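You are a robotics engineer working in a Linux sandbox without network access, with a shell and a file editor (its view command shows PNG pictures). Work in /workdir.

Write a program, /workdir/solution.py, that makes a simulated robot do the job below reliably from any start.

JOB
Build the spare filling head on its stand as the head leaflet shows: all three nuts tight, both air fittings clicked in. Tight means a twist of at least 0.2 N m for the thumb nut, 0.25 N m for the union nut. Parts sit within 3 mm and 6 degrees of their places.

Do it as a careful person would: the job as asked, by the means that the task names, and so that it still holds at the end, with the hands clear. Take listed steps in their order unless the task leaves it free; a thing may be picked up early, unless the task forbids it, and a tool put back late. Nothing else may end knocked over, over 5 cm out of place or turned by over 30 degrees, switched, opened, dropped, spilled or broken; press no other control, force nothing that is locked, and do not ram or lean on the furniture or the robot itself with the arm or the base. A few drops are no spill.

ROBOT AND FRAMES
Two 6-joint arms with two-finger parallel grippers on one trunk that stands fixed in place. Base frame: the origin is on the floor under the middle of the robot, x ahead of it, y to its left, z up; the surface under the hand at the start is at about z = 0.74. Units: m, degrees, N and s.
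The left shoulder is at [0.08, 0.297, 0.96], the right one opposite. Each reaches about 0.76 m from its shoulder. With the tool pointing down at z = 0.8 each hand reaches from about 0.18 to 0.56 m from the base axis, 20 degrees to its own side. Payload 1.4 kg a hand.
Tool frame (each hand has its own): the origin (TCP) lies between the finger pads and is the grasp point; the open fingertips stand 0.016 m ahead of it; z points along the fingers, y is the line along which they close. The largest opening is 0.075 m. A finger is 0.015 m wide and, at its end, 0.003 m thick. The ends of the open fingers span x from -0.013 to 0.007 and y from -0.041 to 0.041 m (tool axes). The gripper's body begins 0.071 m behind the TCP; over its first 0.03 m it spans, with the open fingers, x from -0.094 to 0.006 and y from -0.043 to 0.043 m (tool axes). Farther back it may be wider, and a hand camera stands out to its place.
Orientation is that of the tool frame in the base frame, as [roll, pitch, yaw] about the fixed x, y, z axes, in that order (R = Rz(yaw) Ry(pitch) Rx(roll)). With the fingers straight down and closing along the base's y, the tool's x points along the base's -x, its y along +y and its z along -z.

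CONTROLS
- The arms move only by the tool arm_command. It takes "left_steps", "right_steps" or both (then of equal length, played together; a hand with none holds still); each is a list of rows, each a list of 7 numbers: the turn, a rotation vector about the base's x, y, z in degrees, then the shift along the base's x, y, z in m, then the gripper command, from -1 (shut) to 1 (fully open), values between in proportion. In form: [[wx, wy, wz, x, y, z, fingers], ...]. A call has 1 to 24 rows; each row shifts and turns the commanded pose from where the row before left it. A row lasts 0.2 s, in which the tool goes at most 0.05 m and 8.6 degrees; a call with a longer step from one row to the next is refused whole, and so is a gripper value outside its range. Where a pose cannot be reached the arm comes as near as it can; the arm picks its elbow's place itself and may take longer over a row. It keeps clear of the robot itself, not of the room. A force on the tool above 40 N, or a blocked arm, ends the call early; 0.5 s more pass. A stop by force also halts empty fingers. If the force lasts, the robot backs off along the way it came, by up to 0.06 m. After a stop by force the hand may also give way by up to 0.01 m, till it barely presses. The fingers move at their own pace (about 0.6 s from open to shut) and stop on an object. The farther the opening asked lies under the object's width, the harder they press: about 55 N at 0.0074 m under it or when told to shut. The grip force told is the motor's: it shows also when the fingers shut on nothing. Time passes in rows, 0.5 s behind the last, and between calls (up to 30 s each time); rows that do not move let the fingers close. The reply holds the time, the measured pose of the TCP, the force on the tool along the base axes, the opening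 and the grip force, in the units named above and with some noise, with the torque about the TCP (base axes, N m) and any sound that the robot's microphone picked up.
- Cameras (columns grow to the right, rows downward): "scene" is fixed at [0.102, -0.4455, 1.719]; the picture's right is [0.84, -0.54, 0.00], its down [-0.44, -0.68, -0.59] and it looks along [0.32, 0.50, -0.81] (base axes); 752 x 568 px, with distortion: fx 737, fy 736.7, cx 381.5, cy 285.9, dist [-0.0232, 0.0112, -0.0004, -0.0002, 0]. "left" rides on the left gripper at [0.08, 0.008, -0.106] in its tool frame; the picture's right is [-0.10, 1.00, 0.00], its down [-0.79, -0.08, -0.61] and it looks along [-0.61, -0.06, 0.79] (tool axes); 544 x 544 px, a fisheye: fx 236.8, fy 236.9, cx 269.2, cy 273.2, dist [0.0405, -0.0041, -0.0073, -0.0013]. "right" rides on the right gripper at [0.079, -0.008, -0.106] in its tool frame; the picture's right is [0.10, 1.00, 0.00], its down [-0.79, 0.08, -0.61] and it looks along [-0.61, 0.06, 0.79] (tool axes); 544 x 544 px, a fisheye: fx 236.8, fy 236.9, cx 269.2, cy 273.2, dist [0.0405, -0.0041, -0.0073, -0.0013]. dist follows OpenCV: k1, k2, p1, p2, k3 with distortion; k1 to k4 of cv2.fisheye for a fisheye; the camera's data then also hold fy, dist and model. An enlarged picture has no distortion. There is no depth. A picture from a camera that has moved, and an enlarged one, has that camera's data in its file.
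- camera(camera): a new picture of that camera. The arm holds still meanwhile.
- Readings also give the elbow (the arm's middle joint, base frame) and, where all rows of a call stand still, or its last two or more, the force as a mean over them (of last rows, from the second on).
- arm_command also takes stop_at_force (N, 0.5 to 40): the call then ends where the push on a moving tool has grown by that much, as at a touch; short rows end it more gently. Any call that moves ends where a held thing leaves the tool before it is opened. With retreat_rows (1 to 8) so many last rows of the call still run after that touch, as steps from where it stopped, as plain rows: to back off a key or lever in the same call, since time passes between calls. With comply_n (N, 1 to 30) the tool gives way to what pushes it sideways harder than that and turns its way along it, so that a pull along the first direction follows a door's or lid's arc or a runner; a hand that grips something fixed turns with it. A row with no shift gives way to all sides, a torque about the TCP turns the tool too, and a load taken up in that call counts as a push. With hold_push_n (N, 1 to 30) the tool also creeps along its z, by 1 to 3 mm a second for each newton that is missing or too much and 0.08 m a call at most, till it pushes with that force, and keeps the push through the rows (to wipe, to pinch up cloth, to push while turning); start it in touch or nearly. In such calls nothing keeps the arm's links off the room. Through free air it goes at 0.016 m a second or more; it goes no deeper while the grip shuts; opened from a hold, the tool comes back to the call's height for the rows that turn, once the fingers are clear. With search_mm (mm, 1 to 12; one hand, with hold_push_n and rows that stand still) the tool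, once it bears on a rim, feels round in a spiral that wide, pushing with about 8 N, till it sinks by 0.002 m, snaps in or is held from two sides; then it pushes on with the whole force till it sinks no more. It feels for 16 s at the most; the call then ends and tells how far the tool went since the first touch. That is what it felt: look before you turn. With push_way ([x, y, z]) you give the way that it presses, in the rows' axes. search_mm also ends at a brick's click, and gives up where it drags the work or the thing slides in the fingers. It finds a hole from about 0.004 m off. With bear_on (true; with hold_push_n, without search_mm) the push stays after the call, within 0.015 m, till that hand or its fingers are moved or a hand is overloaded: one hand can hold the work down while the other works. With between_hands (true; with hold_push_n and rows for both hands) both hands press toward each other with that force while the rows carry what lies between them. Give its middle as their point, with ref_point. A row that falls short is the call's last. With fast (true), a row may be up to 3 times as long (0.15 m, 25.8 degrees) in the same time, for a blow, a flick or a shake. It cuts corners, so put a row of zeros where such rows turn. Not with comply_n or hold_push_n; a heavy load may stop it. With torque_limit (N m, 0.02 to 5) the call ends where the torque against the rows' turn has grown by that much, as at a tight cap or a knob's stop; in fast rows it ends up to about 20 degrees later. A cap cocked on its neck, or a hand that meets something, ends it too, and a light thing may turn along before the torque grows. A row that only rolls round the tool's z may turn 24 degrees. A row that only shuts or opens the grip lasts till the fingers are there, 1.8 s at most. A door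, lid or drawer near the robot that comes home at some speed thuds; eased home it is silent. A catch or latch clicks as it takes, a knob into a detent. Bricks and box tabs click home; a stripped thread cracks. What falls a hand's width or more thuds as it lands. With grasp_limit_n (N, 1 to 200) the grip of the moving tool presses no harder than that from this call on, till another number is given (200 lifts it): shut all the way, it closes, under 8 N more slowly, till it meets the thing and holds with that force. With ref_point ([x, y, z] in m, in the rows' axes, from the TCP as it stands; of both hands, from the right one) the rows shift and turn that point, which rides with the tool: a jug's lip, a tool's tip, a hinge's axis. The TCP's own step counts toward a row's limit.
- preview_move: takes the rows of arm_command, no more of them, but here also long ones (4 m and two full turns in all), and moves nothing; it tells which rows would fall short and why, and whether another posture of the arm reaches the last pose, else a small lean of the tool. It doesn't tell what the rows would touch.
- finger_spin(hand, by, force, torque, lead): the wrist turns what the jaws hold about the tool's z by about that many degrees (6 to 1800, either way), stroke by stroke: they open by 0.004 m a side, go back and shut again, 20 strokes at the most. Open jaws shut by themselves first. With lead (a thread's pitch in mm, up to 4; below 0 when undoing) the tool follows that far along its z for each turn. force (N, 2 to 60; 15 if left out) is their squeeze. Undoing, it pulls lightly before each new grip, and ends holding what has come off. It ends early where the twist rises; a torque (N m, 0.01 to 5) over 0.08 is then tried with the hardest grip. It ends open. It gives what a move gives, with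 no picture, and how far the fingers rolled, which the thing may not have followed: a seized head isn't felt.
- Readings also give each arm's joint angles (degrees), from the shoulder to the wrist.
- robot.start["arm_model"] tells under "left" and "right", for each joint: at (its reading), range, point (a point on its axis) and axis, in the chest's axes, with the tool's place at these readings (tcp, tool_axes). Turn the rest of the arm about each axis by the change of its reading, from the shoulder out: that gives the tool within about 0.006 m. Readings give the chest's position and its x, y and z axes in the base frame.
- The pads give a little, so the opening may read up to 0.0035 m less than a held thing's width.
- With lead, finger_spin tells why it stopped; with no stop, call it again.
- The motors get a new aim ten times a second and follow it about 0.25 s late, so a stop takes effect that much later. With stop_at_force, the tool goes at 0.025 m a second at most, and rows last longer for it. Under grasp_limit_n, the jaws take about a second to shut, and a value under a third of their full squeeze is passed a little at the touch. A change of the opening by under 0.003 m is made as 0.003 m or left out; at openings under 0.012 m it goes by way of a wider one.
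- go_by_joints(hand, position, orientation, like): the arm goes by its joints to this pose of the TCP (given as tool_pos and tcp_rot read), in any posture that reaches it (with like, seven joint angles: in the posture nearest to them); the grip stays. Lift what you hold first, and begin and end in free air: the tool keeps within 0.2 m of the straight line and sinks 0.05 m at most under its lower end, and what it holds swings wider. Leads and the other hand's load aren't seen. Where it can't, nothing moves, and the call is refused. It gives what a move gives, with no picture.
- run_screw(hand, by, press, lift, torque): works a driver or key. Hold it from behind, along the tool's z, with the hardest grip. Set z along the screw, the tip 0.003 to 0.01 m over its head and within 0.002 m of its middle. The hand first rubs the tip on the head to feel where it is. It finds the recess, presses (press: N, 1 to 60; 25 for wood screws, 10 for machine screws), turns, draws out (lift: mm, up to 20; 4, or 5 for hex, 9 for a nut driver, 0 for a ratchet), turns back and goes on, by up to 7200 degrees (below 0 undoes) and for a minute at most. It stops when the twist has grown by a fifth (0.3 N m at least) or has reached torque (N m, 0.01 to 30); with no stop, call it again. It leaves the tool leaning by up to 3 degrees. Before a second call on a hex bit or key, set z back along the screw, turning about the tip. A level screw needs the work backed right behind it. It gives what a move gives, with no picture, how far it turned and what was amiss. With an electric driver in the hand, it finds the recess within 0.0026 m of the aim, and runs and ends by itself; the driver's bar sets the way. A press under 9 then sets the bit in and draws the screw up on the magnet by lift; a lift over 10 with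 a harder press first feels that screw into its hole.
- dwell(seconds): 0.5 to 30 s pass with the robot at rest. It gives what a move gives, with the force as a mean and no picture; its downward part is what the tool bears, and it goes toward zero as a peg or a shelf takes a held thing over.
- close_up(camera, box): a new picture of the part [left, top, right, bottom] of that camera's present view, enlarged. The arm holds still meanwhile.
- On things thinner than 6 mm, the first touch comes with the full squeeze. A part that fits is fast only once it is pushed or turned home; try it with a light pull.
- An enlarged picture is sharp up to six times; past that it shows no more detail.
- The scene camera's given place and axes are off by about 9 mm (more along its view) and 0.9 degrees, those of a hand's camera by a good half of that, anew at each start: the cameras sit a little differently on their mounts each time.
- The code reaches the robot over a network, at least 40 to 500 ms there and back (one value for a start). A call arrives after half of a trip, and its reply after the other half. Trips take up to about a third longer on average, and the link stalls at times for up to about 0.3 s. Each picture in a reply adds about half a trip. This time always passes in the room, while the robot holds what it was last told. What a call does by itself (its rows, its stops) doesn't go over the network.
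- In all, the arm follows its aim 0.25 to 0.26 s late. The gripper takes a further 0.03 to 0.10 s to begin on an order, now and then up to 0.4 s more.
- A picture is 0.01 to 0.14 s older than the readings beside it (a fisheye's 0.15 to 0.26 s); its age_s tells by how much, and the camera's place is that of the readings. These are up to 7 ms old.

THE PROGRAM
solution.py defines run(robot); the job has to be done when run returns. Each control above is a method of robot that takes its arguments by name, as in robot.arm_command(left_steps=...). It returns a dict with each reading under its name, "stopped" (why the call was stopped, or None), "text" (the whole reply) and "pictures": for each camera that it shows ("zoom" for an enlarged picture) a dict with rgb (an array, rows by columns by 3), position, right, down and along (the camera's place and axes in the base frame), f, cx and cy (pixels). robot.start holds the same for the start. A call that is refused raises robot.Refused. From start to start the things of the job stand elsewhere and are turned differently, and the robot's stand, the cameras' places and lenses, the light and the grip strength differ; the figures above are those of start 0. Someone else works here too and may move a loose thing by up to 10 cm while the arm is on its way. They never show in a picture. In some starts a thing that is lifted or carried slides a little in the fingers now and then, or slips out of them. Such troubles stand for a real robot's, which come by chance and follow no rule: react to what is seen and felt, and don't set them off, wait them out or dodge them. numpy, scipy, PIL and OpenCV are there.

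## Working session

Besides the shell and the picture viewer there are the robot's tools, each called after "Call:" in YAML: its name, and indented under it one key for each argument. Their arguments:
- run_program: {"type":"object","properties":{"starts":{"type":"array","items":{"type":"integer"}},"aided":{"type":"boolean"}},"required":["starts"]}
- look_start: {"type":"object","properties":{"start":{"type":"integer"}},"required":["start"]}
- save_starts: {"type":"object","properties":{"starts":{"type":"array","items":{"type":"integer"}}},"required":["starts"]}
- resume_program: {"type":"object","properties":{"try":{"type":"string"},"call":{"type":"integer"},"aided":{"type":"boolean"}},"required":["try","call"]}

Start 0 reads:
t: 0.0
left_tool_pos: [0.3025, 0.2538, 1.0045]
left_tcp_rot: [-178.7, 0.8, 179.4]
left_wrist_force: [0.3, 0.2, 0.1]
left_moment: [0.01, -0.04, -0.02]
left_opening: 0.0749
left_grasp_force: 0.1
left_joint angles: [8.6, 3.2, 0.0, 95.6, 80.3, 88.9, 8.0]
left_elbow: [0.0938, 0.295, 1.224]
right_tool_pos: [0.2883, -0.4148, 1.0021]
right_tcp_rot: [-179.7, -2.1, 179.1]
right_wrist_force: [0.0, 0.3, 0.2]
right_moment: [-0.02, 0.0, 0.0]
right_opening: 0.0749
right_grasp_force: 0.1
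right_joint angles: [-22.4, 7.0, 0.0, 92.6, 82.3, 91.0, -21.5]
right_elbow: [0.1079, -0.32, 1.2219]
chest position: [-0.0002, 0.0, 0.9602]
chest axes: [[1.0, -0.0004, 0.0], [0.0004, 1.0, 0.0], [0.0, 0.0, 1.0]]
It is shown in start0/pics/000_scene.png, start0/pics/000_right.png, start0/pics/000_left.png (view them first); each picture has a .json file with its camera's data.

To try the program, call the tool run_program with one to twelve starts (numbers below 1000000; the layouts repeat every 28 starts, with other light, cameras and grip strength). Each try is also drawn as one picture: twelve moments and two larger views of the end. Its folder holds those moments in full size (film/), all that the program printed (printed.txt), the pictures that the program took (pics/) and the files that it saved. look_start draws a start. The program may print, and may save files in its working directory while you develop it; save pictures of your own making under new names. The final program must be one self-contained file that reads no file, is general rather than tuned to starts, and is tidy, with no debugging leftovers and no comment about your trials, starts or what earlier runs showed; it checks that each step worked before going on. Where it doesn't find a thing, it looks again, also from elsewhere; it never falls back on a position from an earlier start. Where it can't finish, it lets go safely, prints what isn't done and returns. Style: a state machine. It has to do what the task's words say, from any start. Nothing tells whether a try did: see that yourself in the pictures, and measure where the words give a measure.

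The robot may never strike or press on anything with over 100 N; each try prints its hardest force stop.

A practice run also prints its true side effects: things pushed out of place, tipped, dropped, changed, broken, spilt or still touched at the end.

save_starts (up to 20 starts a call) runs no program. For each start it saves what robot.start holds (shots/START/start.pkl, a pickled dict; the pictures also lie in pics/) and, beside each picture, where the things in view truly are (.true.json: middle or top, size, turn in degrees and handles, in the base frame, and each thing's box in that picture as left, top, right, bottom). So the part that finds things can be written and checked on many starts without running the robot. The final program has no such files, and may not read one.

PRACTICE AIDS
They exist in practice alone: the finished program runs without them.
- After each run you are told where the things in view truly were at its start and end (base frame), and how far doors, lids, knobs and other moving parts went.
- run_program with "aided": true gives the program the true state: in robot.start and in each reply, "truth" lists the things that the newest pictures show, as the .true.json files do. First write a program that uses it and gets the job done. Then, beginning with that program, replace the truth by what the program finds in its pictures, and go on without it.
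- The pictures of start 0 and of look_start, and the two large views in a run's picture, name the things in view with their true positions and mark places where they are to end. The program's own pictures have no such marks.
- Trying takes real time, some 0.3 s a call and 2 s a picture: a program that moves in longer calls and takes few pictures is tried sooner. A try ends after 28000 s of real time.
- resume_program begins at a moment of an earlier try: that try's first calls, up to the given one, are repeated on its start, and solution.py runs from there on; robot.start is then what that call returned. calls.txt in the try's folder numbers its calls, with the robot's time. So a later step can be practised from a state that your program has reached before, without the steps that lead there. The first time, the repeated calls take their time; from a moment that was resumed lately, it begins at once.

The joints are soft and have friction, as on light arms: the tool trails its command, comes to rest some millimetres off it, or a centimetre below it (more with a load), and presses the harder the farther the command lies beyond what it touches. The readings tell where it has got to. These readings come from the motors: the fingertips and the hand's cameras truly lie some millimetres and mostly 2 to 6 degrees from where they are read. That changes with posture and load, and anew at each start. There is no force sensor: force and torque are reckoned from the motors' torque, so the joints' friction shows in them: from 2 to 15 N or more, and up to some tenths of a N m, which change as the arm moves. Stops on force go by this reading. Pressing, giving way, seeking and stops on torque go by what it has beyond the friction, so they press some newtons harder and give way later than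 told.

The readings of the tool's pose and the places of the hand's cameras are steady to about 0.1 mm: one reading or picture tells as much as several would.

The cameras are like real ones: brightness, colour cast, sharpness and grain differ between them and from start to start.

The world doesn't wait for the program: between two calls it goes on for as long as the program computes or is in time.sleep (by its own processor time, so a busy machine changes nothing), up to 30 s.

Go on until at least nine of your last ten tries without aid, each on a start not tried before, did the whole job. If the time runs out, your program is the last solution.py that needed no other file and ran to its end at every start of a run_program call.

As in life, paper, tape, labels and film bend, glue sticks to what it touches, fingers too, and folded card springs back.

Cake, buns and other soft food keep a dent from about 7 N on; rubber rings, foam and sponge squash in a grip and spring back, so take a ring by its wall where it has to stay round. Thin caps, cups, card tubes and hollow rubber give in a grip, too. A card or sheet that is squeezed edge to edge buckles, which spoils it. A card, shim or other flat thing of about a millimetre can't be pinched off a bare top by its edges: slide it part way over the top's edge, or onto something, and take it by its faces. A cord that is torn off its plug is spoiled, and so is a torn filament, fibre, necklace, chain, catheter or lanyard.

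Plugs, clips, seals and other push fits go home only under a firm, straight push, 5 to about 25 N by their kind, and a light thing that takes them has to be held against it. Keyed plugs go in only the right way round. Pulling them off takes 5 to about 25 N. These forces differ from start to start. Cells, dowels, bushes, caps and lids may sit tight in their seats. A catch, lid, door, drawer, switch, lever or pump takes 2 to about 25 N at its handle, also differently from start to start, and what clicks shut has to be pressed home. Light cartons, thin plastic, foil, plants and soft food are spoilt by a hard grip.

```bash
cd /workdir; ls -laR . | head -60; cat start0/pics/*.json; nproc; free -g
```

```text
.:
total 16
drwxr-xr-x  4 agent agent 4096 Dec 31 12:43 .
drwxr-xr-x 22 root  root  4096 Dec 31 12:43 ..
drwxr-xr-x  2 agent agent 4096 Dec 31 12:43 pics
drwxr-xr-x  3 agent agent 4096 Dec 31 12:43 start0

./pics:
total 8
drwxr-xr-x 2 agent agent 4096 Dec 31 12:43 .
drwxr-xr-x 4 agent agent 4096 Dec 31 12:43 ..

./start0:
total 12
drwxr-xr-x 3 agent agent 4096 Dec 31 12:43 .
drwxr-xr-x 4 agent agent 4096 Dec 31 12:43 ..
drwxr-xr-x 2 agent agent 4096 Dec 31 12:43 pics

./start0/pics:
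total 1388
drwxr-xr-x 2 agent agent   4096 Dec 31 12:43 .
drwxr-xr-x 3 agent agent   4096 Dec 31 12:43 ..
-rw-r--r-- 1 agent agent    278 Jan  1  1970 000_left.json
-rw-r--r-- 1 agent agent 398745 Jan  1  1970 000_left.png
-rw-r--r-- 1 agent agent    277 Jan  1  1970 000_right.json
-rw-r--r-- 1 agent agent 413143 Jan  1  1970 000_right.png
-rw-r--r-- 1 agent agent    276 Jan  1  1970 000_scene.json
-rw-r--r-- 1 agent agent 583676 Jan  1  1970 000_scene.png
{"position": [0.2217, 0.2647, 1.1093], "right": [0.1088, 0.9939, -0.0202], "down": [0.7781, -0.0725, 0.6239], "along": [0.6186, -0.0837, -0.7813], "f": 236.8, "cx": 269.2, "cy": 273.2, "fy": 236.9, "dist": [0.0405, -0.0041, -0.0073, -0.0013], "model": "fisheye", "age_s": 0.166}{"position": [0.2126, -0.4209, 1.1108], "right": [-0.0822, 0.9966, -0.0003], "down": [0.8108, 0.067, 0.5814], "along": [0.5794, 0.0475, -0.8137], "f": 236.8, "cx": 269.2, "cy": 273.2, "fy": 236.9, "dist": [0.0405, -0.0041, -0.0073, -0.0013], "model": "fisheye", "age_s": 0.189}{"position": [0.102, -0.4455, 1.719], "right": [0.8423, -0.5391, 0.0], "down": [-0.4361, -0.6814, -0.5878], "along": [0.3169, 0.4951, -0.809], "f": 737.0, "cx": 381.5, "cy": 285.9, "fy": 736.7, "dist": [-0.0232, 0.0112, -0.0004, -0.0002, 0], "model": "radial", "age_s": 0.045}2
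               total        used        free      shared  buff/cache   available
Mem:               3           0           3           0           0           3
Swap:              0           0           0
```

View /workdir/start0/pics/000_scene.png

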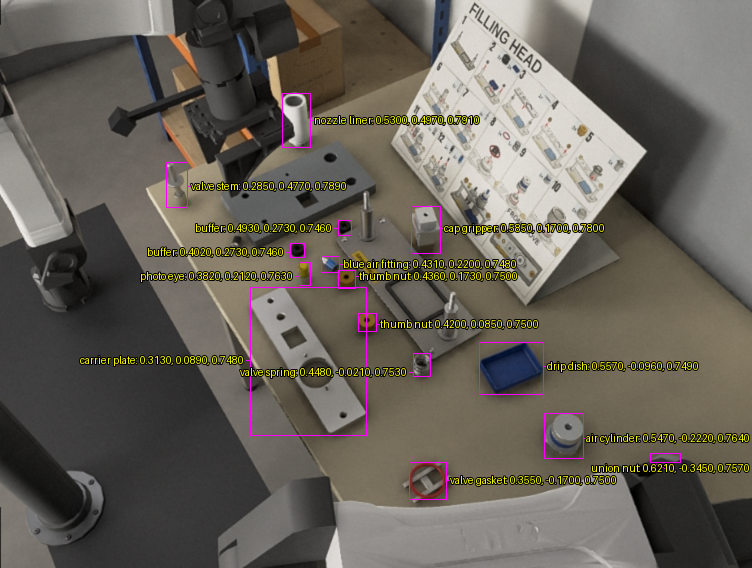

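View /workdir/start0/pics/000_right.png

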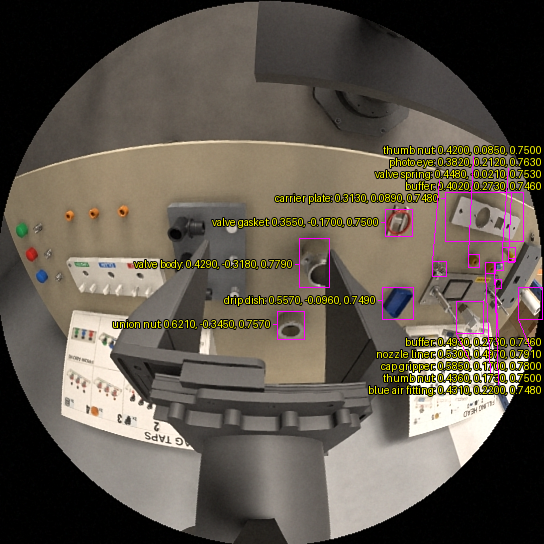

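View /workdir/start0/pics/000_left.png

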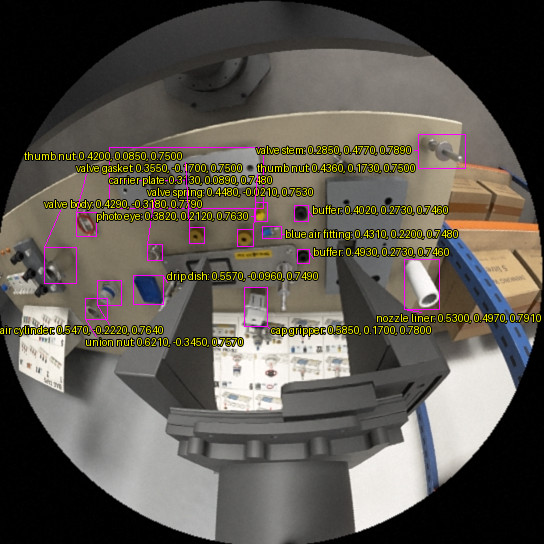

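Call:
save_starts:
  starts: [0,1,2,3,4,5,6,7,8,9,10,11,12,13,14,15,16,17,18,19]

```text
shots/0: start.pkl, pics/000_scene.true.json, pics/000_right.true.json, pics/000_left.true.json
shots/1: start.pkl, pics/000_scene.true.json, pics/000_right.true.json, pics/000_left.true.json
shots/2: start.pkl, pics/000_scene.true.json, pics/000_right.true.json, pics/000_left.true.json
shots/3: start.pkl, pics/000_scene.true.json, pics/000_right.true.json, pics/000_left.true.json
shots/4: start.pkl, pics/000_scene.true.json, pics/000_right.true.json, pics/000_left.true.json
shots/5: start.pkl, pics/000_scene.true.json, pics/000_right.true.json, pics/000_left.true.json
shots/6: start.pkl, pics/000_scene.true.json, pics/000_right.true.json, pics/000_left.true.json
shots/7: start.pkl, pics/000_scene.true.json, pics/000_right.true.json, pics/000_left.true.json
shots/8: start.pkl, pics/000_scene.true.json, pics/000_right.true.json, pics/000_left.true.json
shots/9: start.pkl, pics/000_scene.true.json, pics/000_right.true.json, pics/000_left.true.json
shots/10: start.pkl, pics/000_scene.true.json, pics/000_right.true.json, pics/000_left.true.json
shots/11: start.pkl, pics/000_scene.true.json, pics/000_right.true.json, pics/000_left.true.json
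shots/12: start.pkl, pics/000_scene.true.json, pics/000_right.true.json, pics/000_left.true.json
shots/13: start.pkl, pics/000_scene.true.json, pics/000_right.true.json, pics/000_left.true.json
shots/14: start.pkl, pics/000_scene.true.json, pics/000_right.true.json, pics/000_left.true.json
shots/15: start.pkl, pics/000_scene.true.json, pics/000_right.true.json, pics/000_left.true.json
shots/16: start.pkl, pics/000_scene.true.json, pics/000_right.true.json, pics/000_left.true.json
shots/17: start.pkl, pics/000_scene.true.json, pics/000_right.true.json, pics/000_left.true.json
shots/18: start.pkl, pics/000_scene.true.json, pics/000_right.true.json, pics/000_left.true.json
shots/19: start.pkl, pics/000_scene.true.json, pics/000_right.true.json, pics/000_left.true.json
```

```bash
cd /workdir; cat > solution.py <<'EOF'
import pickle, numpy as np
from PIL import Image
def run(robot):
    s = robot.start
    print({k: v for k, v in s.items() if k not in ('pictures',)})
    for i, box in enumerate([[385,0,655,310],[430,0,560,130],[500,50,630,180],[385,60,515,190],[450,120,580,250],[520,110,650,240],[470,180,600,310],[320,180,490,370],[240,280,390,440],[210,130,390,260]]):
        r = robot.close_up(camera='scene', box=box)
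        print(r['text'])
        Image.fromarray(r['pictures']['zoom']['rgb']).save(f'z{i}.png')
    print(dir(robot))
EOF
```

```text
(no output)
```

Call:
run_program:
  starts: [0]
  aided: true

```text
start 0: the program ran to its end; ended at 3 s after 10 calls; force stops 0; side effects: none; picture: runs/002_start0/film.png
truly, at the start (base frame, m): drip dish middle [0.557, -0.096, 0.749], turned 171.0 degrees; buffer middle [0.402, 0.273, 0.746], turned -84.0 degrees; buffer middle [0.493, 0.273, 0.746], turned 1.0 degrees; carrier plate middle [0.313, 0.089, 0.748], turned -92.0 degrees; valve body middle [0.429, -0.318, 0.779], turned 57.0 degrees; nozzle liner middle [0.53, 0.497, 0.791], turned -167.0 degrees; valve stem middle [0.285, 0.477, 0.789], turned -171.0 degrees; valve spring middle [0.448, -0.021, 0.753], turned -109.0 degrees; valve gasket middle [0.355, -0.17, 0.75], turned -90.0 degrees; air cylinder middle [0.547, -0.222, 0.764], turned 103.0 degrees; cap gripper middle [0.585, 0.17, 0.78], turned -110.0 degrees; photo eye middle [0.382, 0.212, 0.763], turned -123.0 degrees; thumb nut middle [0.42, 0.085, 0.75], turned -170.0 degrees; thumb nut middle [0.436, 0.173, 0.75], turned -118.0 degrees; union nut middle [0.621, -0.345, 0.757], turned -31.0 degrees; blue air fitting middle [0.431, 0.22, 0.748], turned -166.0 degrees
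truly, at the end (base frame, m): drip dish middle [0.557, -0.096, 0.749], turned 171.0 degrees; buffer middle [0.402, 0.273, 0.746], turned -84.0 degrees; buffer middle [0.493, 0.273, 0.746], turned 1.0 degrees; carrier plate middle [0.313, 0.089, 0.748], turned -92.0 degrees; valve body middle [0.429, -0.318, 0.779], turned 57.0 degrees; nozzle liner middle [0.53, 0.497, 0.791], turned -167.0 degrees; valve stem middle [0.285, 0.477, 0.789], turned -171.0 degrees; valve spring middle [0.448, -0.021, 0.753], turned -109.0 degrees; valve gasket middle [0.355, -0.17, 0.75], turned -90.0 degrees; air cylinder middle [0.547, -0.222, 0.764], turned 103.0 degrees; cap gripper middle [0.585, 0.17, 0.78], turned -110.0 degrees; photo eye middle [0.382, 0.212, 0.763], turned -123.0 degrees; thumb nut middle [0.42, 0.085, 0.75], turned -170.0 degrees; thumb nut middle [0.436, 0.173, 0.75], turned -118.0 degrees; union nut middle [0.621, -0.345, 0.757], turned -31.0 degrees; blue air fitting middle [0.431, 0.22, 0.748], turned -166.0 degrees
8], 'size': [0.016, 0.016, 0.031], 'yaw': -166.0, 'tilt': 91, 'foot_top_z': [0.74, 0.756]}], 'arm_model': {'left': {'at': [8.57, 3.18, 0.0, 95.6, 80.26, 88.85, 7.98], 'range': [[-148.0, 173.0], [-88.0, 118.0], [0.0, 0.0], [2.0, 175.0], [-88.0, 88.0], [2.0, 178.0], [-118.0, 118.0]], 'point': [[0.06, 0.3, -0.0409], [0.0798, 0.297, 0.0], [0.0798, 0.297, 0.0], [0.0943, 0.2948, 0.2636], [0.3428, 0.2574, 0.2855], [0.383, 0.2513, 0.2122], [0.3445, 0.2564, 0.1762]], 'axis': [[0.0, 0.0, -1.0], [0.149, 0.9888, 0.0], [0.0, 0.0, 0.0], [0.149, 0.9888, 0.0], [0.149, 0.9888, 0.0], [0.9887, -0.1489, 0.0168], [-0.0136, 0.0223, 0.9997]], 'slides': [False, False, False, False, False, False, False], 'tcp': [0.3023, 0.254, 0.0447], 'tool_axes': [[-0.9999, 0.0102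, -0.0138], [0.0105, 0.9997, -0.0222], [0.0136, -0.0223, -0.9997]]}, 'right': {'at': [-22.35, 6.98, 0.0, 92.59, 82.29, 91.02, -21.51], 'range': [[-148.0, 173.0], [-88.0, 118.0], [0.0, 0.0], [2.0, 175.0], [-88.0, 88.0], [2.0, 178.0], [-118.0, 118.0]], 'point': [[0.06, -0.3, -0.0409], [0.0785, -0.3076, 0.0], [0.0785, -0.3076, 0.0], [0.1082, -0.3198, 0.262], [0.3409, -0.4155, 0.2804], [0.3751, -0.4296, 0.2052], [0.3373, -0.4147, 0.1712]], 'axis': [[0.0, 0.0, 1.0], [0.3803, 0.9249, 0.0], [0.0, 0.0, 0.0], [0.3803, 0.9249, 0.0], [0.3803, 0.9249, 0.0], [-0.9244, 0.3801, 0.0326], [-0.0369, -0.0041, -0.9993]], 'slides': [False, False, False, False, False, False, False], 'tcp': [0.2885, -0.4146, 0.0419], 'tool_axes': [[-0.9992, 0.0145, 0.0369], [0.0143, 0.9999, -0.0046], [-0.0369, -0.0041, -0.9993]]}}}
1.82 times; it has an f, cx and cy of its own
4.33 times; it has an f, cx and cy of its own
4.33 times; it has an f, cx and cy of its own
4.34 times; it has an f, cx and cy of its own
4.35 times; it has an f, cx and cy of its own
4.34 times; it has an f, cx and cy of its own
4.35 times; it has an f, cx and cy of its own
2.98 times; it has an f, cx and cy of its own
3.54 times; it has an f, cx and cy of its own
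4.17 times; it has an f, cx and cy of its own
['Refused', '__class__', '__copy__', '__deepcopy__', '__delattr__', '__dict__', '__dir__', '__doc__', '__eq__', '__firstlineno__', '__format__', '__ge__', '__getattr__', '__getattribute__', '__getstate__', '__gt__', '__hash__', '__init__', '__init_subclass__', '__le__', '__lt__', '__module__', '__ne__', '__new__', '__reduce__', '__reduce_ex__', '__repr__', '__setattr__', '__sizeof__', '__static_attributes__', '__str__', '__subclasshook__', '__weakref__', '_answer', '_n', 'start']
```

```bash
cd /workdir; ls -R runs | head -60; ls; cat runs/002_start0/printed.txt | head -c 9000; echo; cat runs/002_start0/calls.txt; cat shots/0/pics/000_scene.true.json; python3 -c "import cv2, scipy, numpy, sys; print(cv2.__version__, scipy.__version__, numpy.__version__, sys.version)"; pip list 2>/dev/null; which gcc g++ cc clang
```

```text
runs:
002_start0

runs/002_start0:
calls.txt
film
film.png
pics
printed.txt
solution.py
z0.png
z1.png
z2.png
z3.png
z4.png
z5.png
z6.png
z7.png
z8.png
z9.png

runs/002_start0/film:
00_0s.png
01_0s.png
02_0s.png
03_0s.png
04_0s.png
05_0s.png
06_3s.png
07_3s.png
08_3s.png
09_3s.png
10_3s.png
11_3s.png

runs/002_start0/pics:
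000_left.json
000_left.png
000_right.json
000_right.png
000_scene.json
000_scene.png
001_zoom.json
001_zoom.png
002_zoom.json
002_zoom.png
003_zoom.json
003_zoom.png
004_zoom.json
004_zoom.png
005_zoom.json
005_zoom.png
006_zoom.json
006_zoom.png
007_zoom.json
007_zoom.png
008_zoom.json
008_zoom.png
009_zoom.json
009_zoom.png
pics
runs
shots
solution.py
start0
{'stopped': None, 'text': 't: 0.0\nleft_tool_pos: [0.3025, 0.2538, 1.0045]\nleft_tcp_rot: [-178.7, 0.8, 179.4]\nleft_wrist_force: [0.3, 0.2, 0.1]\nleft_moment: [0.01, -0.04, -0.02]\nleft_opening: 0.0749\nleft_grasp_force: 0.1\nleft_joint angles: [8.6, 3.2, 0.0, 95.6, 80.3, 88.9, 8.0]\nleft_elbow: [0.0938, 0.295, 1.224]\nright_tool_pos: [0.2883, -0.4148, 1.0021]\nright_tcp_rot: [-179.7, -2.1, 179.1]\nright_wrist_force: [0.0, 0.3, 0.2]\nright_moment: [-0.02, 0.0, 0.0]\nright_opening: 0.0749\nright_grasp_force: 0.1\nright_joint angles: [-22.4, 7.0, 0.0, 92.6, 82.3, 91.0, -21.5]\nright_elbow: [0.1079, -0.32, 1.2219]\nchest position: [-0.0002, 0.0, 0.9602]\nchest axes: [[1.0, -0.0004, 0.0], [0.0004, 1.0, 0.0], [0.0, 0.0, 1.0]]', 't': 0.0, 'left_tool_pos': [0.3025, 0.2538, 1.0045], 'left_tcp_rot': [-178.7, 0.8, 179.4], 'left_wrist_force': [0.3, 0.2, 0.1], 'left_moment': [0.01, -0.04, -0.02], 'left_opening': 0.0749, 'left_grasp_force': 0.1, 'left_joint angles': [8.6, 3.2, 0.0, 95.6, 80.3, 88.9, 8.0], 'left_elbow': [0.0938, 0.295, 1.224], 'right_tool_pos': [0.2883, -0.4148, 1.0021], 'right_tcp_rot': [-179.7, -2.1, 179.1], 'right_wrist_force': [0.0, 0.3, 0.2], 'right_moment': [-0.02, 0.0, 0.0], 'right_opening': 0.0749, 'right_grasp_force': 0.1, 'right_joint angles': [-22.4, 7.0, 0.0, 92.6, 82.3, 91.0, -21.5], 'right_elbow': [0.1079, -0.32, 1.2219], 'chest position': [-0.0002, 0.0, 0.9602], 'chest axes': [[1.0, -0.0004, 0.0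], [0.0004, 1.0, 0.0], [0.0, 0.0, 1.0]], 'truth': [{'name': 'drip dish', 'centre': [0.557, -0.096, 0.749], 'size': [0.08, 0.054, 0.018], 'yaw': 171.0, 'tilt': 0, 'foot_top_z': [0.74, 0.758]}, {'name': 'buffer', 'centre': [0.402, 0.273, 0.746], 'size': [0.022, 0.022, 0.012], 'yaw': -84.0, 'tilt': 0, 'foot_top_z': [0.74, 0.752]}, {'name': 'buffer', 'centre': [0.493, 0.273, 0.746], 'size': [0.022, 0.022, 0.012], 'yaw': 1.0, 'tilt': 0, 'foot_top_z': [0.74, 0.752]}, {'name': 'carrier plate', 'centre': [0.313, 0.089, 0.748], 'size': [0.26, 0.06, 0.017], 'yaw': -92.0, 'tilt': 0, 'foot_top_z': [0.74, 0.757]}, {'name': 'valve body', 'centre': [0.429, -0.318, 0.779], 'size': [0.077, 0.056, 0.079], 'yaw': 57.0, 'tilt': 0, 'foot_top_z': [0.74, 0.819]}, {'name': 'nozzle liner', 'centre': [0.53, 0.497, 0.791], 'size': [0.041, 0.041, 0.103], 'yaw': -167.0, 'tilt': 0, 'foot_top_z': [0.74, 0.843]}, {'name': 'valve stem', 'centre': [0.285, 0.477, 0.789], 'size': [0.029, 0.029, 0.098], 'yaw': -171.0, 'tilt': 0, 'foot_top_z': [0.74, 0.838]}, {'name': 'valve spring', 'centre': [0.448, -0.021, 0.753], 'size': [0.025, 0.025, 0.026], 'yaw': -109.0, 'tilt': 0, 'foot_top_z': [0.74, 0.766]}, {'name': 'valve gasket', 'centre': [0.355, -0.17, 0.75], 'size': [0.049, 0.049, 0.005], 'yaw': -90.0, 'tilt': 0, 'foot_top_z': [0.748, 0.753]}, {'name': 'air cylinder', 'centre': [0.547, -0.222, 0.764], 'size': [0.049, 0.049, 0.048], 'yaw': 103.0, 'tilt': 0, 'foot_top_z': [0.74, 0.788]}, {'name': 'cap gripper', 'centre': [0.585, 0.17, 0.78], 'size': [0.042, 0.038, 0.08], 'yaw': -110.0, 'tilt': 0, 'foot_top_z': [0.74, 0.82]}, {'name': 'photo eye', 'centre': [0.382, 0.212, 0.763], 'size': [0.017, 0.017, 0.046], 'yaw': -123.0, 'tilt': 0, 'foot_top_z': [0.74, 0.786]}, {'name': 'thumb nut', 'centre': [0.42, 0.085,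 0.75], 'size': [0.026, 0.026, 0.02], 'yaw': -170.0, 'tilt': 0, 'foot_top_z': [0.74, 0.76]}, {'name': 'thumb nut', 'centre': [0.436, 0.173, 0.75], 'size': [0.026, 0.026, 0.02], 'yaw': -118.0, 'tilt': 0, 'foot_top_z': [0.74, 0.76]}, {'name': 'union nut', 'centre': [0.621, -0.345, 0.757], 'size': [0.059, 0.059, 0.034], 'yaw': -31.0, 'tilt': 0, 'foot_top_z': [0.74, 0.774]}, {'name': 'blue air fitting', 'centre': [0.431, 0.22, 0.748], 'size': [0.016, 0.016, 0.031], 'yaw': -166.0, 'tilt': 91, 'foot_top_z': [0.74, 0.756]}], 'arm_model': {'left': {'at': [8.57, 3.18, 0.0, 95.6, 80.26, 88.85, 7.98], 'range': [[-148.0, 173.0], [-88.0, 118.0], [0.0, 0.0], [2.0, 175.0], [-88.0, 88.0], [2.0, 178.0], [-118.0, 118.0]], 'point': [[0.06, 0.3, -0.0409], [0.0798, 0.297, 0.0], [0.0798, 0.297, 0.0], [0.0943, 0.2948, 0.2636], [0.3428, 0.2574, 0.2855], [0.383, 0.2513, 0.2122], [0.3445, 0.2564, 0.1762]], 'axis': [[0.0, 0.0, -1.0], [0.149, 0.9888, 0.0], [0.0, 0.0, 0.0], [0.149, 0.9888, 0.0], [0.149, 0.9888, 0.0], [0.9887, -0.1489, 0.0168], [-0.0136, 0.0223, 0.9997]], 'slides': [False, False, False, False, False, False, False], 'tcp': [0.3023, 0.254, 0.0447], 'tool_axes': [[-0.9999, 0.0102, -0.0138], [0.0105, 0.9997, -0.0222], [0.0136, -0.0223, -0.9997]]}, 'right': {'at': [-22.35, 6.98, 0.0, 92.59, 82.29, 91.02, -21.51], 'range': [[-148.0, 173.0], [-88.0, 118.0], [0.0, 0.0], [2.0, 175.0], [-88.0, 88.0], [2.0, 178.0], [-118.0, 118.0]], 'point': [[0.06, -0.3, -0.0409], [0.0785, -0.3076, 0.0], [0.0785, -0.3076, 0.0], [0.1082, -0.3198, 0.262], [0.3409, -0.4155, 0.2804], [0.3751, -0.4296, 0.2052], [0.3373, -0.4147, 0.1712]], 'axis': [[0.0, 0.0, 1.0], [0.3803, 0.9249, 0.0], [0.0, 0.0, 0.0], [0.3803, 0.9249, 0.0], [0.3803, 0.9249, 0.0], [-0.9244, 0.3801, 0.0326], [-0.0369, -0.0041, -0.9993]], 'slides':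 [False, False, False, False, False, False, False], 'tcp': [0.2885, -0.4146, 0.0419], 'tool_axes': [[-0.9992, 0.0145, 0.0369], [0.0143, 0.9999, -0.0046], [-0.0369, -0.0041, -0.9993]]}}}
1.82 times; it has an f, cx and cy of its own
4.33 times; it has an f, cx and cy of its own
4.33 times; it has an f, cx and cy of its own
4.34 times; it has an f, cx and cy of its own
4.35 times; it has an f, cx and cy of its own
4.34 times; it has an f, cx and cy of its own
4.35 times; it has an f, cx and cy of its own
2.98 times; it has an f, cx and cy of its own
3.54 times; it has an f, cx and cy of its own
4.17 times; it has an f, cx and cy of its own
['Refused', '__class__', '__copy__', '__deepcopy__', '__delattr__', '__dict__', '__dir__', '__doc__', '__eq__', '__firstlineno__', '__format__', '__ge__', '__getattr__', '__getattribute__', '__getstate__', '__gt__', '__hash__', '__init__', '__init_subclass__', '__le__', '__lt__', '__module__', '__ne__', '__new__', '__reduce__', '__reduce_ex__', '__repr__', '__setattr__', '__sizeof__', '__static_attributes__', '__str__', '__subclasshook__', '__weakref__', '_answer', '_n', 'start']

1 0.1 s close_up
2 0.3 s close_up
3 0.6 s close_up
4 0.9 s close_up
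5 1.2 s close_up
6 1.4 s close_up
7 1.7 s close_up
8 2.2 s close_up
9 2.5 s close_up
10 2.8 s close_up
{"time_s": 0.0, "things": [{"name": "drip dish", "centre": [0.557, -0.096, 0.749], "size": [0.08, 0.054, 0.018], "yaw": 171.0, "tilt": 0, "foot_top_z": [0.74, 0.758], "box": [479, 342, 543, 394]}, {"name": "buffer", "centre": [0.402, 0.273, 0.746], "size": [0.022, 0.022, 0.012], "yaw": -84.0, "tilt": 0, "foot_top_z": [0.74, 0.752], "box": [290, 243, 304, 257]}, {"name": "buffer", "centre": [0.493, 0.273, 0.746], "size": [0.022, 0.022, 0.012], "yaw": 1.0, "tilt": 0, "foot_top_z": [0.74, 0.752], "box": [338, 220, 351, 235]}, {"name": "carrier plate", "centre": [0.313, 0.089, 0.748], "size": [0.26, 0.06, 0.017], "yaw": -92.0, "tilt": 0, "foot_top_z": [0.74, 0.757], "box": [250, 287, 366, 435]}, {"name": "valve body", "centre": [0.429, -0.318, 0.779], "size": [0.077, 0.056, 0.079], "yaw": 57.0, "tilt": 0, "foot_top_z": [0.74, 0.819]}, {"name": "nozzle liner", "centre": [0.53, 0.497, 0.791], "size": [0.041, 0.041, 0.103], "yaw": -167.0, "tilt": 0, "foot_top_z": [0.74, 0.843], "box": [282, 93, 310, 147]}, {"name": "valve stem", "centre": [0.285, 0.477, 0.789], "size": [0.029, 0.029, 0.098], "yaw": -171.0, "tilt": 0, "foot_top_z": [0.74, 0.838], "box": [166, 162, 187, 207]}, {"name": "valve spring", "centre": [0.448, -0.021, 0.753], "size": [0.025, 0.025, 0.026], "yaw": -109.0, "tilt": 0, "foot_top_z": [0.74, 0.766], "box": [413, 353, 430, 376]}, {"name": "valve gasket", "centre": [0.355, -0.17, 0.75], "size": [0.049, 0.049, 0.005], "yaw": -90.0, "tilt": 0, "foot_top_z": [0.748, 0.753], "box": [409, 462, 446, 499]}, {"name": "air cylinder", "centre": [0.547, -0.222, 0.764], "size": [0.049, 0.049, 0.048], "yaw": 103.0, "tilt": 0, "foot_top_z": [0.74, 0.788], "box": [544, 413, 583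, 458]}, {"name": "cap gripper", "centre": [0.585, 0.17, 0.78], "size": [0.042, 0.038, 0.08], "yaw": -110.0, "tilt": 0, "foot_top_z": [0.74, 0.82], "box": [411, 206, 440, 253]}, {"name": "photo eye", "centre": [0.382, 0.212, 0.763], "size": [0.017, 0.017, 0.046], "yaw": -123.0, "tilt": 0, "foot_top_z": [0.74, 0.786], "box": [299, 262, 310, 285]}, {"name": "thumb nut", "centre": [0.42, 0.085, 0.75], "size": [0.026, 0.026, 0.02], "yaw": -170.0, "tilt": 0, "foot_top_z": [0.74, 0.76], "box": [358, 313, 376, 331]}, {"name": "thumb nut", "centre": [0.436, 0.173, 0.75], "size": [0.026, 0.026, 0.02], "yaw": -118.0, "tilt": 0, "foot_top_z": [0.74, 0.76], "box": [338, 270, 355, 288]}, {"name": "union nut", "centre": [0.621, -0.345, 0.757], "size": [0.059, 0.059, 0.034], "yaw": -31.0, "tilt": 0, "foot_top_z": [0.74, 0.774], "box": [650, 453, 680, 462]}, {"name": "blue air fitting", "centre": [0.431, 0.22, 0.748], "size": [0.016, 0.016, 0.031], "yaw": -166.0, "tilt": 91, "foot_top_z": [0.74, 0.756], "box": [321, 256, 339, 272]}]}4.12.0 1.16.1 2.3.5 3.13.15 (main, Aug  5 2026, 12:25:43) [GCC 15.3.0]which: no gcc in (/usr/local/sbin:/usr/local/bin:/usr/sbin:/usr/bin:/sbin:/bin)
which: no g++ in (/usr/local/sbin:/usr/local/bin:/usr/sbin:/usr/bin:/sbin:/bin)
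which: no cc in (/usr/local/sbin:/usr/local/bin:/usr/sbin:/usr/bin:/sbin:/bin)
which: no clang in (/usr/local/sbin:/usr/local/bin:/usr/sbin:/usr/bin:/sbin:/bin)
```

View /workdir/runs/002_start0/film.png

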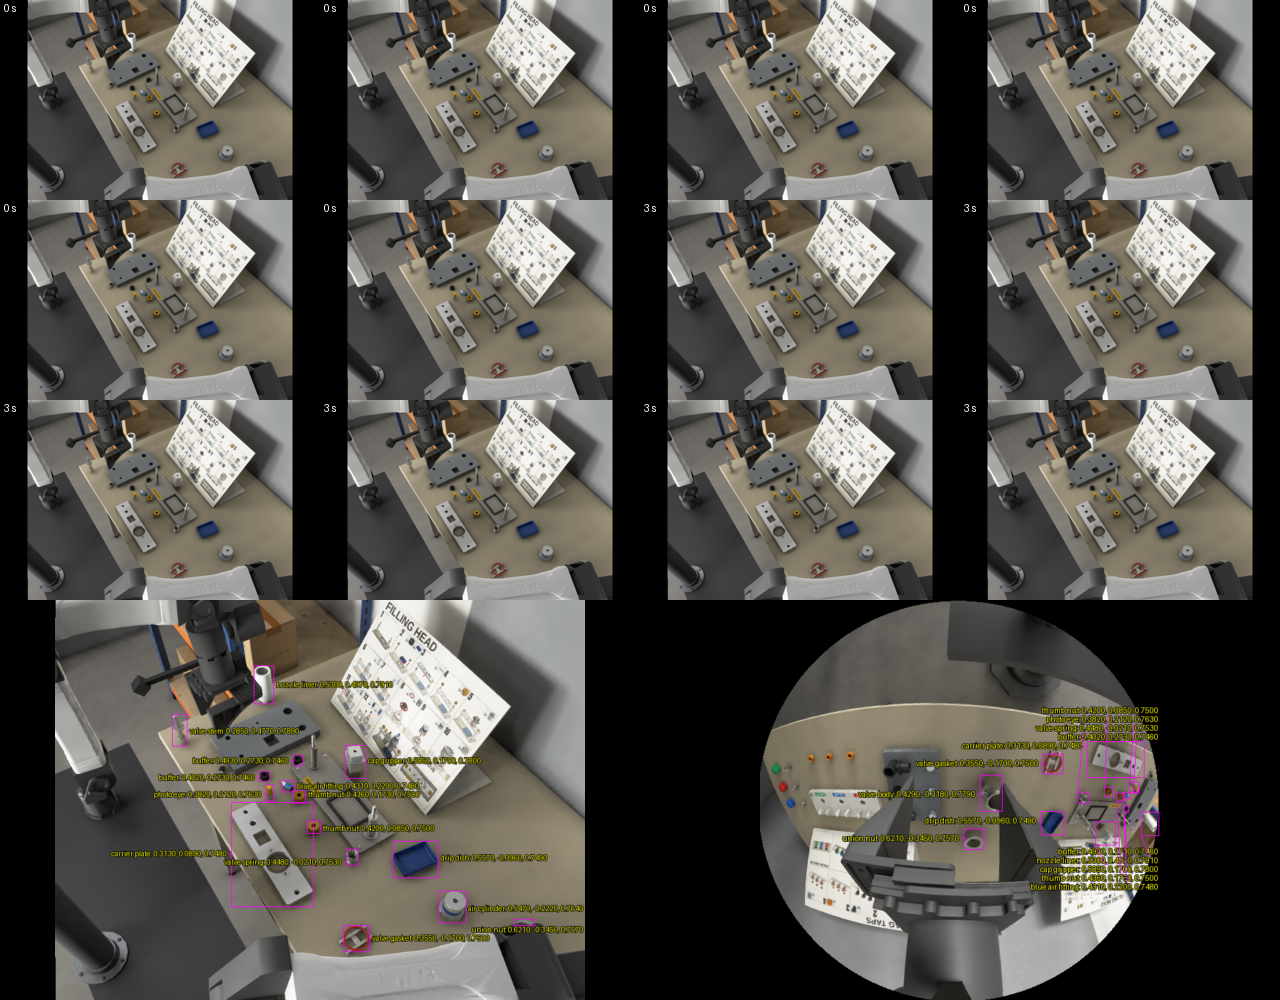

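View /workdir/runs/002_start0/z0.png

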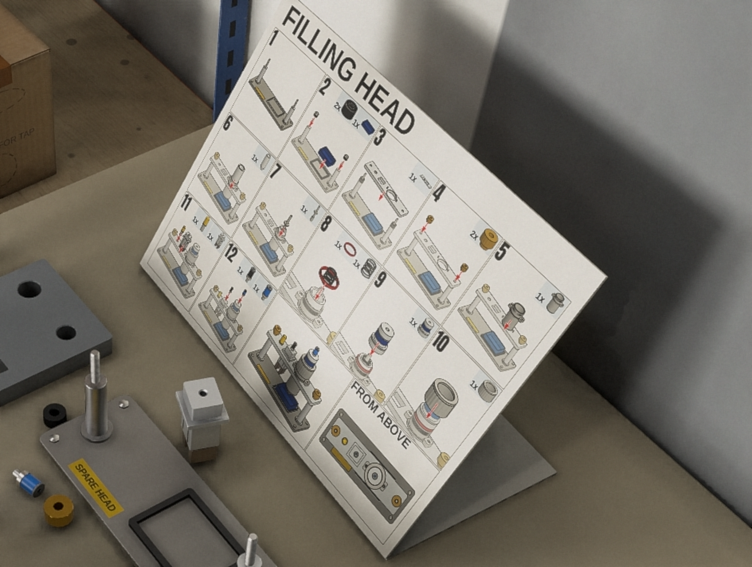

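View /workdir/runs/002_start0/z4.png

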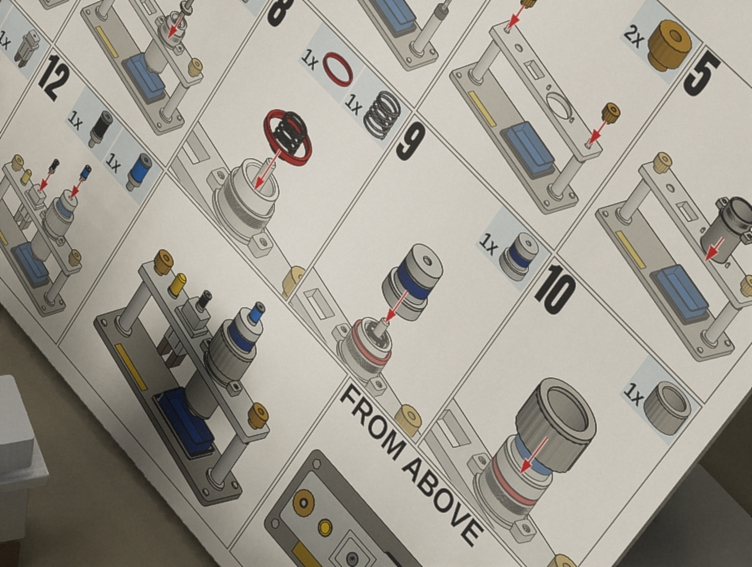

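View /workdir/runs/002_start0/z7.png

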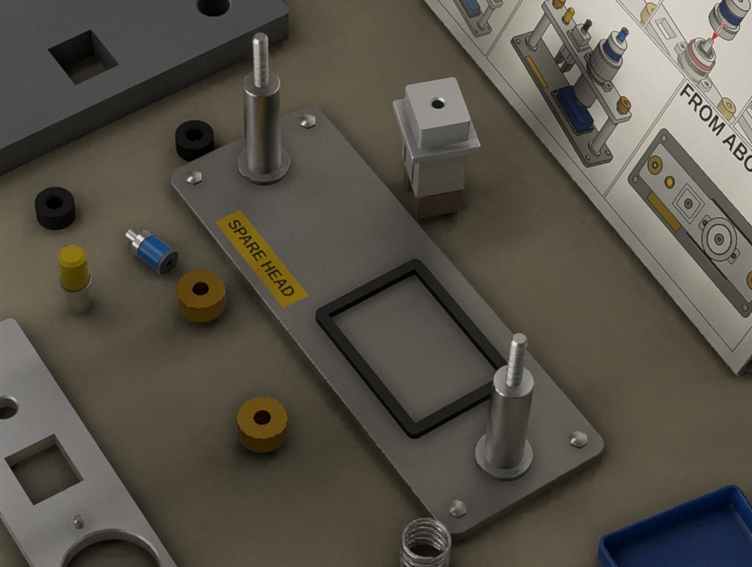

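```bash
cd /workdir; cat runs/002_start0/pics/00[1-8]_zoom.json; python3 -c "
from PIL import Image
for i in range(10): print(Image.open(f'runs/002_start0/z{i}.png').size)"
```

```text
{"position": [0.102, -0.4455, 1.719], "right": [0.8423, -0.5391, 0.0], "down": [-0.4361, -0.6814, -0.5878], "along": [0.3169, 0.4951, -0.809], "f": 1340.9, "cx": 122.5, "cy": 523.0, "age_s": 0.038}{"position": [0.102, -0.4455, 1.719], "right": [0.8423, -0.5391, 0.0], "down": [-0.4361, -0.6814, -0.5878], "along": [0.3169, 0.4951, -0.809], "f": 3190.5, "cx": -117.3, "cy": 1242.8, "age_s": 0.06}{"position": [0.102, -0.4455, 1.719], "right": [0.8423, -0.5391, 0.0], "down": [-0.4361, -0.6814, -0.5878], "along": [0.3169, 0.4951, -0.809], "f": 3192.5, "cx": -421.7, "cy": 1026.4, "age_s": 0.073}{"position": [0.102, -0.4455, 1.719], "right": [0.8423, -0.5391, 0.0], "down": [-0.4361, -0.6814, -0.5878], "along": [0.3169, 0.4951, -0.809], "f": 3200.5, "cx": 77.6, "cy": 983.7, "age_s": 0.075}{"position": [0.102, -0.4455, 1.719], "right": [0.8423, -0.5391, 0.0], "down": [-0.4361, -0.6814, -0.5878], "along": [0.3169, 0.4951, -0.809], "f": 3204.4, "cx": -205.8, "cy": 723.1, "age_s": 0.087}{"position": [0.102, -0.4455, 1.719], "right": [0.8423, -0.5391, 0.0], "down": [-0.4361, -0.6814, -0.5878], "along": [0.3169, 0.4951, -0.809], "f": 3200.5, "cx": -510.4, "cy": 766.7, "age_s": 0.08}{"position": [0.102, -0.4455, 1.719], "right": [0.8423, -0.5391, 0.0], "down": [-0.4361, -0.6814, -0.5878], "along": [0.3169, 0.4951, -0.809], "f": 3206.4, "cx": -293.3, "cy": 461.9, "age_s": 0.092}{"position": [0.102, -0.4455, 1.719], "right": [0.8423, -0.5391, 0.0], "down": [-0.4361, -0.6814, -0.5878], "along": [0.3169, 0.4951, -0.809], "f": 2197.1, "cx": 305.6, "cy": 316.0, "age_s": 0.083}(752, 567)
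(752, 567)
(752, 567)
(752, 567)
(752, 567)
(752, 567)
(752, 567)
(752, 567)
(752, 567)
(752, 567)
```

```bash
cd /workdir; mkdir -p dev; cat > dev/leaf.py <<'EOF'
import json, numpy as np, cv2
from PIL import Image
d='runs/002_start0/pics/'
def cam(i):
    j=json.load(open(d+f'{i:03d}_zoom.json')); im=np.array(Image.open(d+f'{i:03d}_zoom.png').convert('RGB'))
    K=np.array([[j['f'],0,j['cx']],[0,j['f'],j['cy']],[0,0,1]])
    return K,im
K0,im0=cam(1)
src=np.float32([[293,-8],[607,275],[387,558],[139,265]])
W,H=2100,1500
dst=np.float32([[0,0],[W,0],[W,H],[0,H]])
Hm=cv2.getPerspectiveTransform(src,dst)
out=cv2.warpPerspective(im0,Hm,(W,H),flags=cv2.INTER_CUBIC)
for i in range(2,8):
    K,im=cam(i)
    M=Hm@K0@np.linalg.inv(K)
    w=cv2.warpPerspective(im,M,(W,H),flags=cv2.INTER_CUBIC)
    m=cv2.warpPerspective(np.ones(im.shape[:2],np.uint8)*255,M,(W,H))
    m=cv2.erode(m,np.ones((9,9)))==255
    out[m]=w[m]
Image.fromarray(out).save('dev/leaf.png')
EOF
python3 dev/leaf.py
```

```text
(no output)
```

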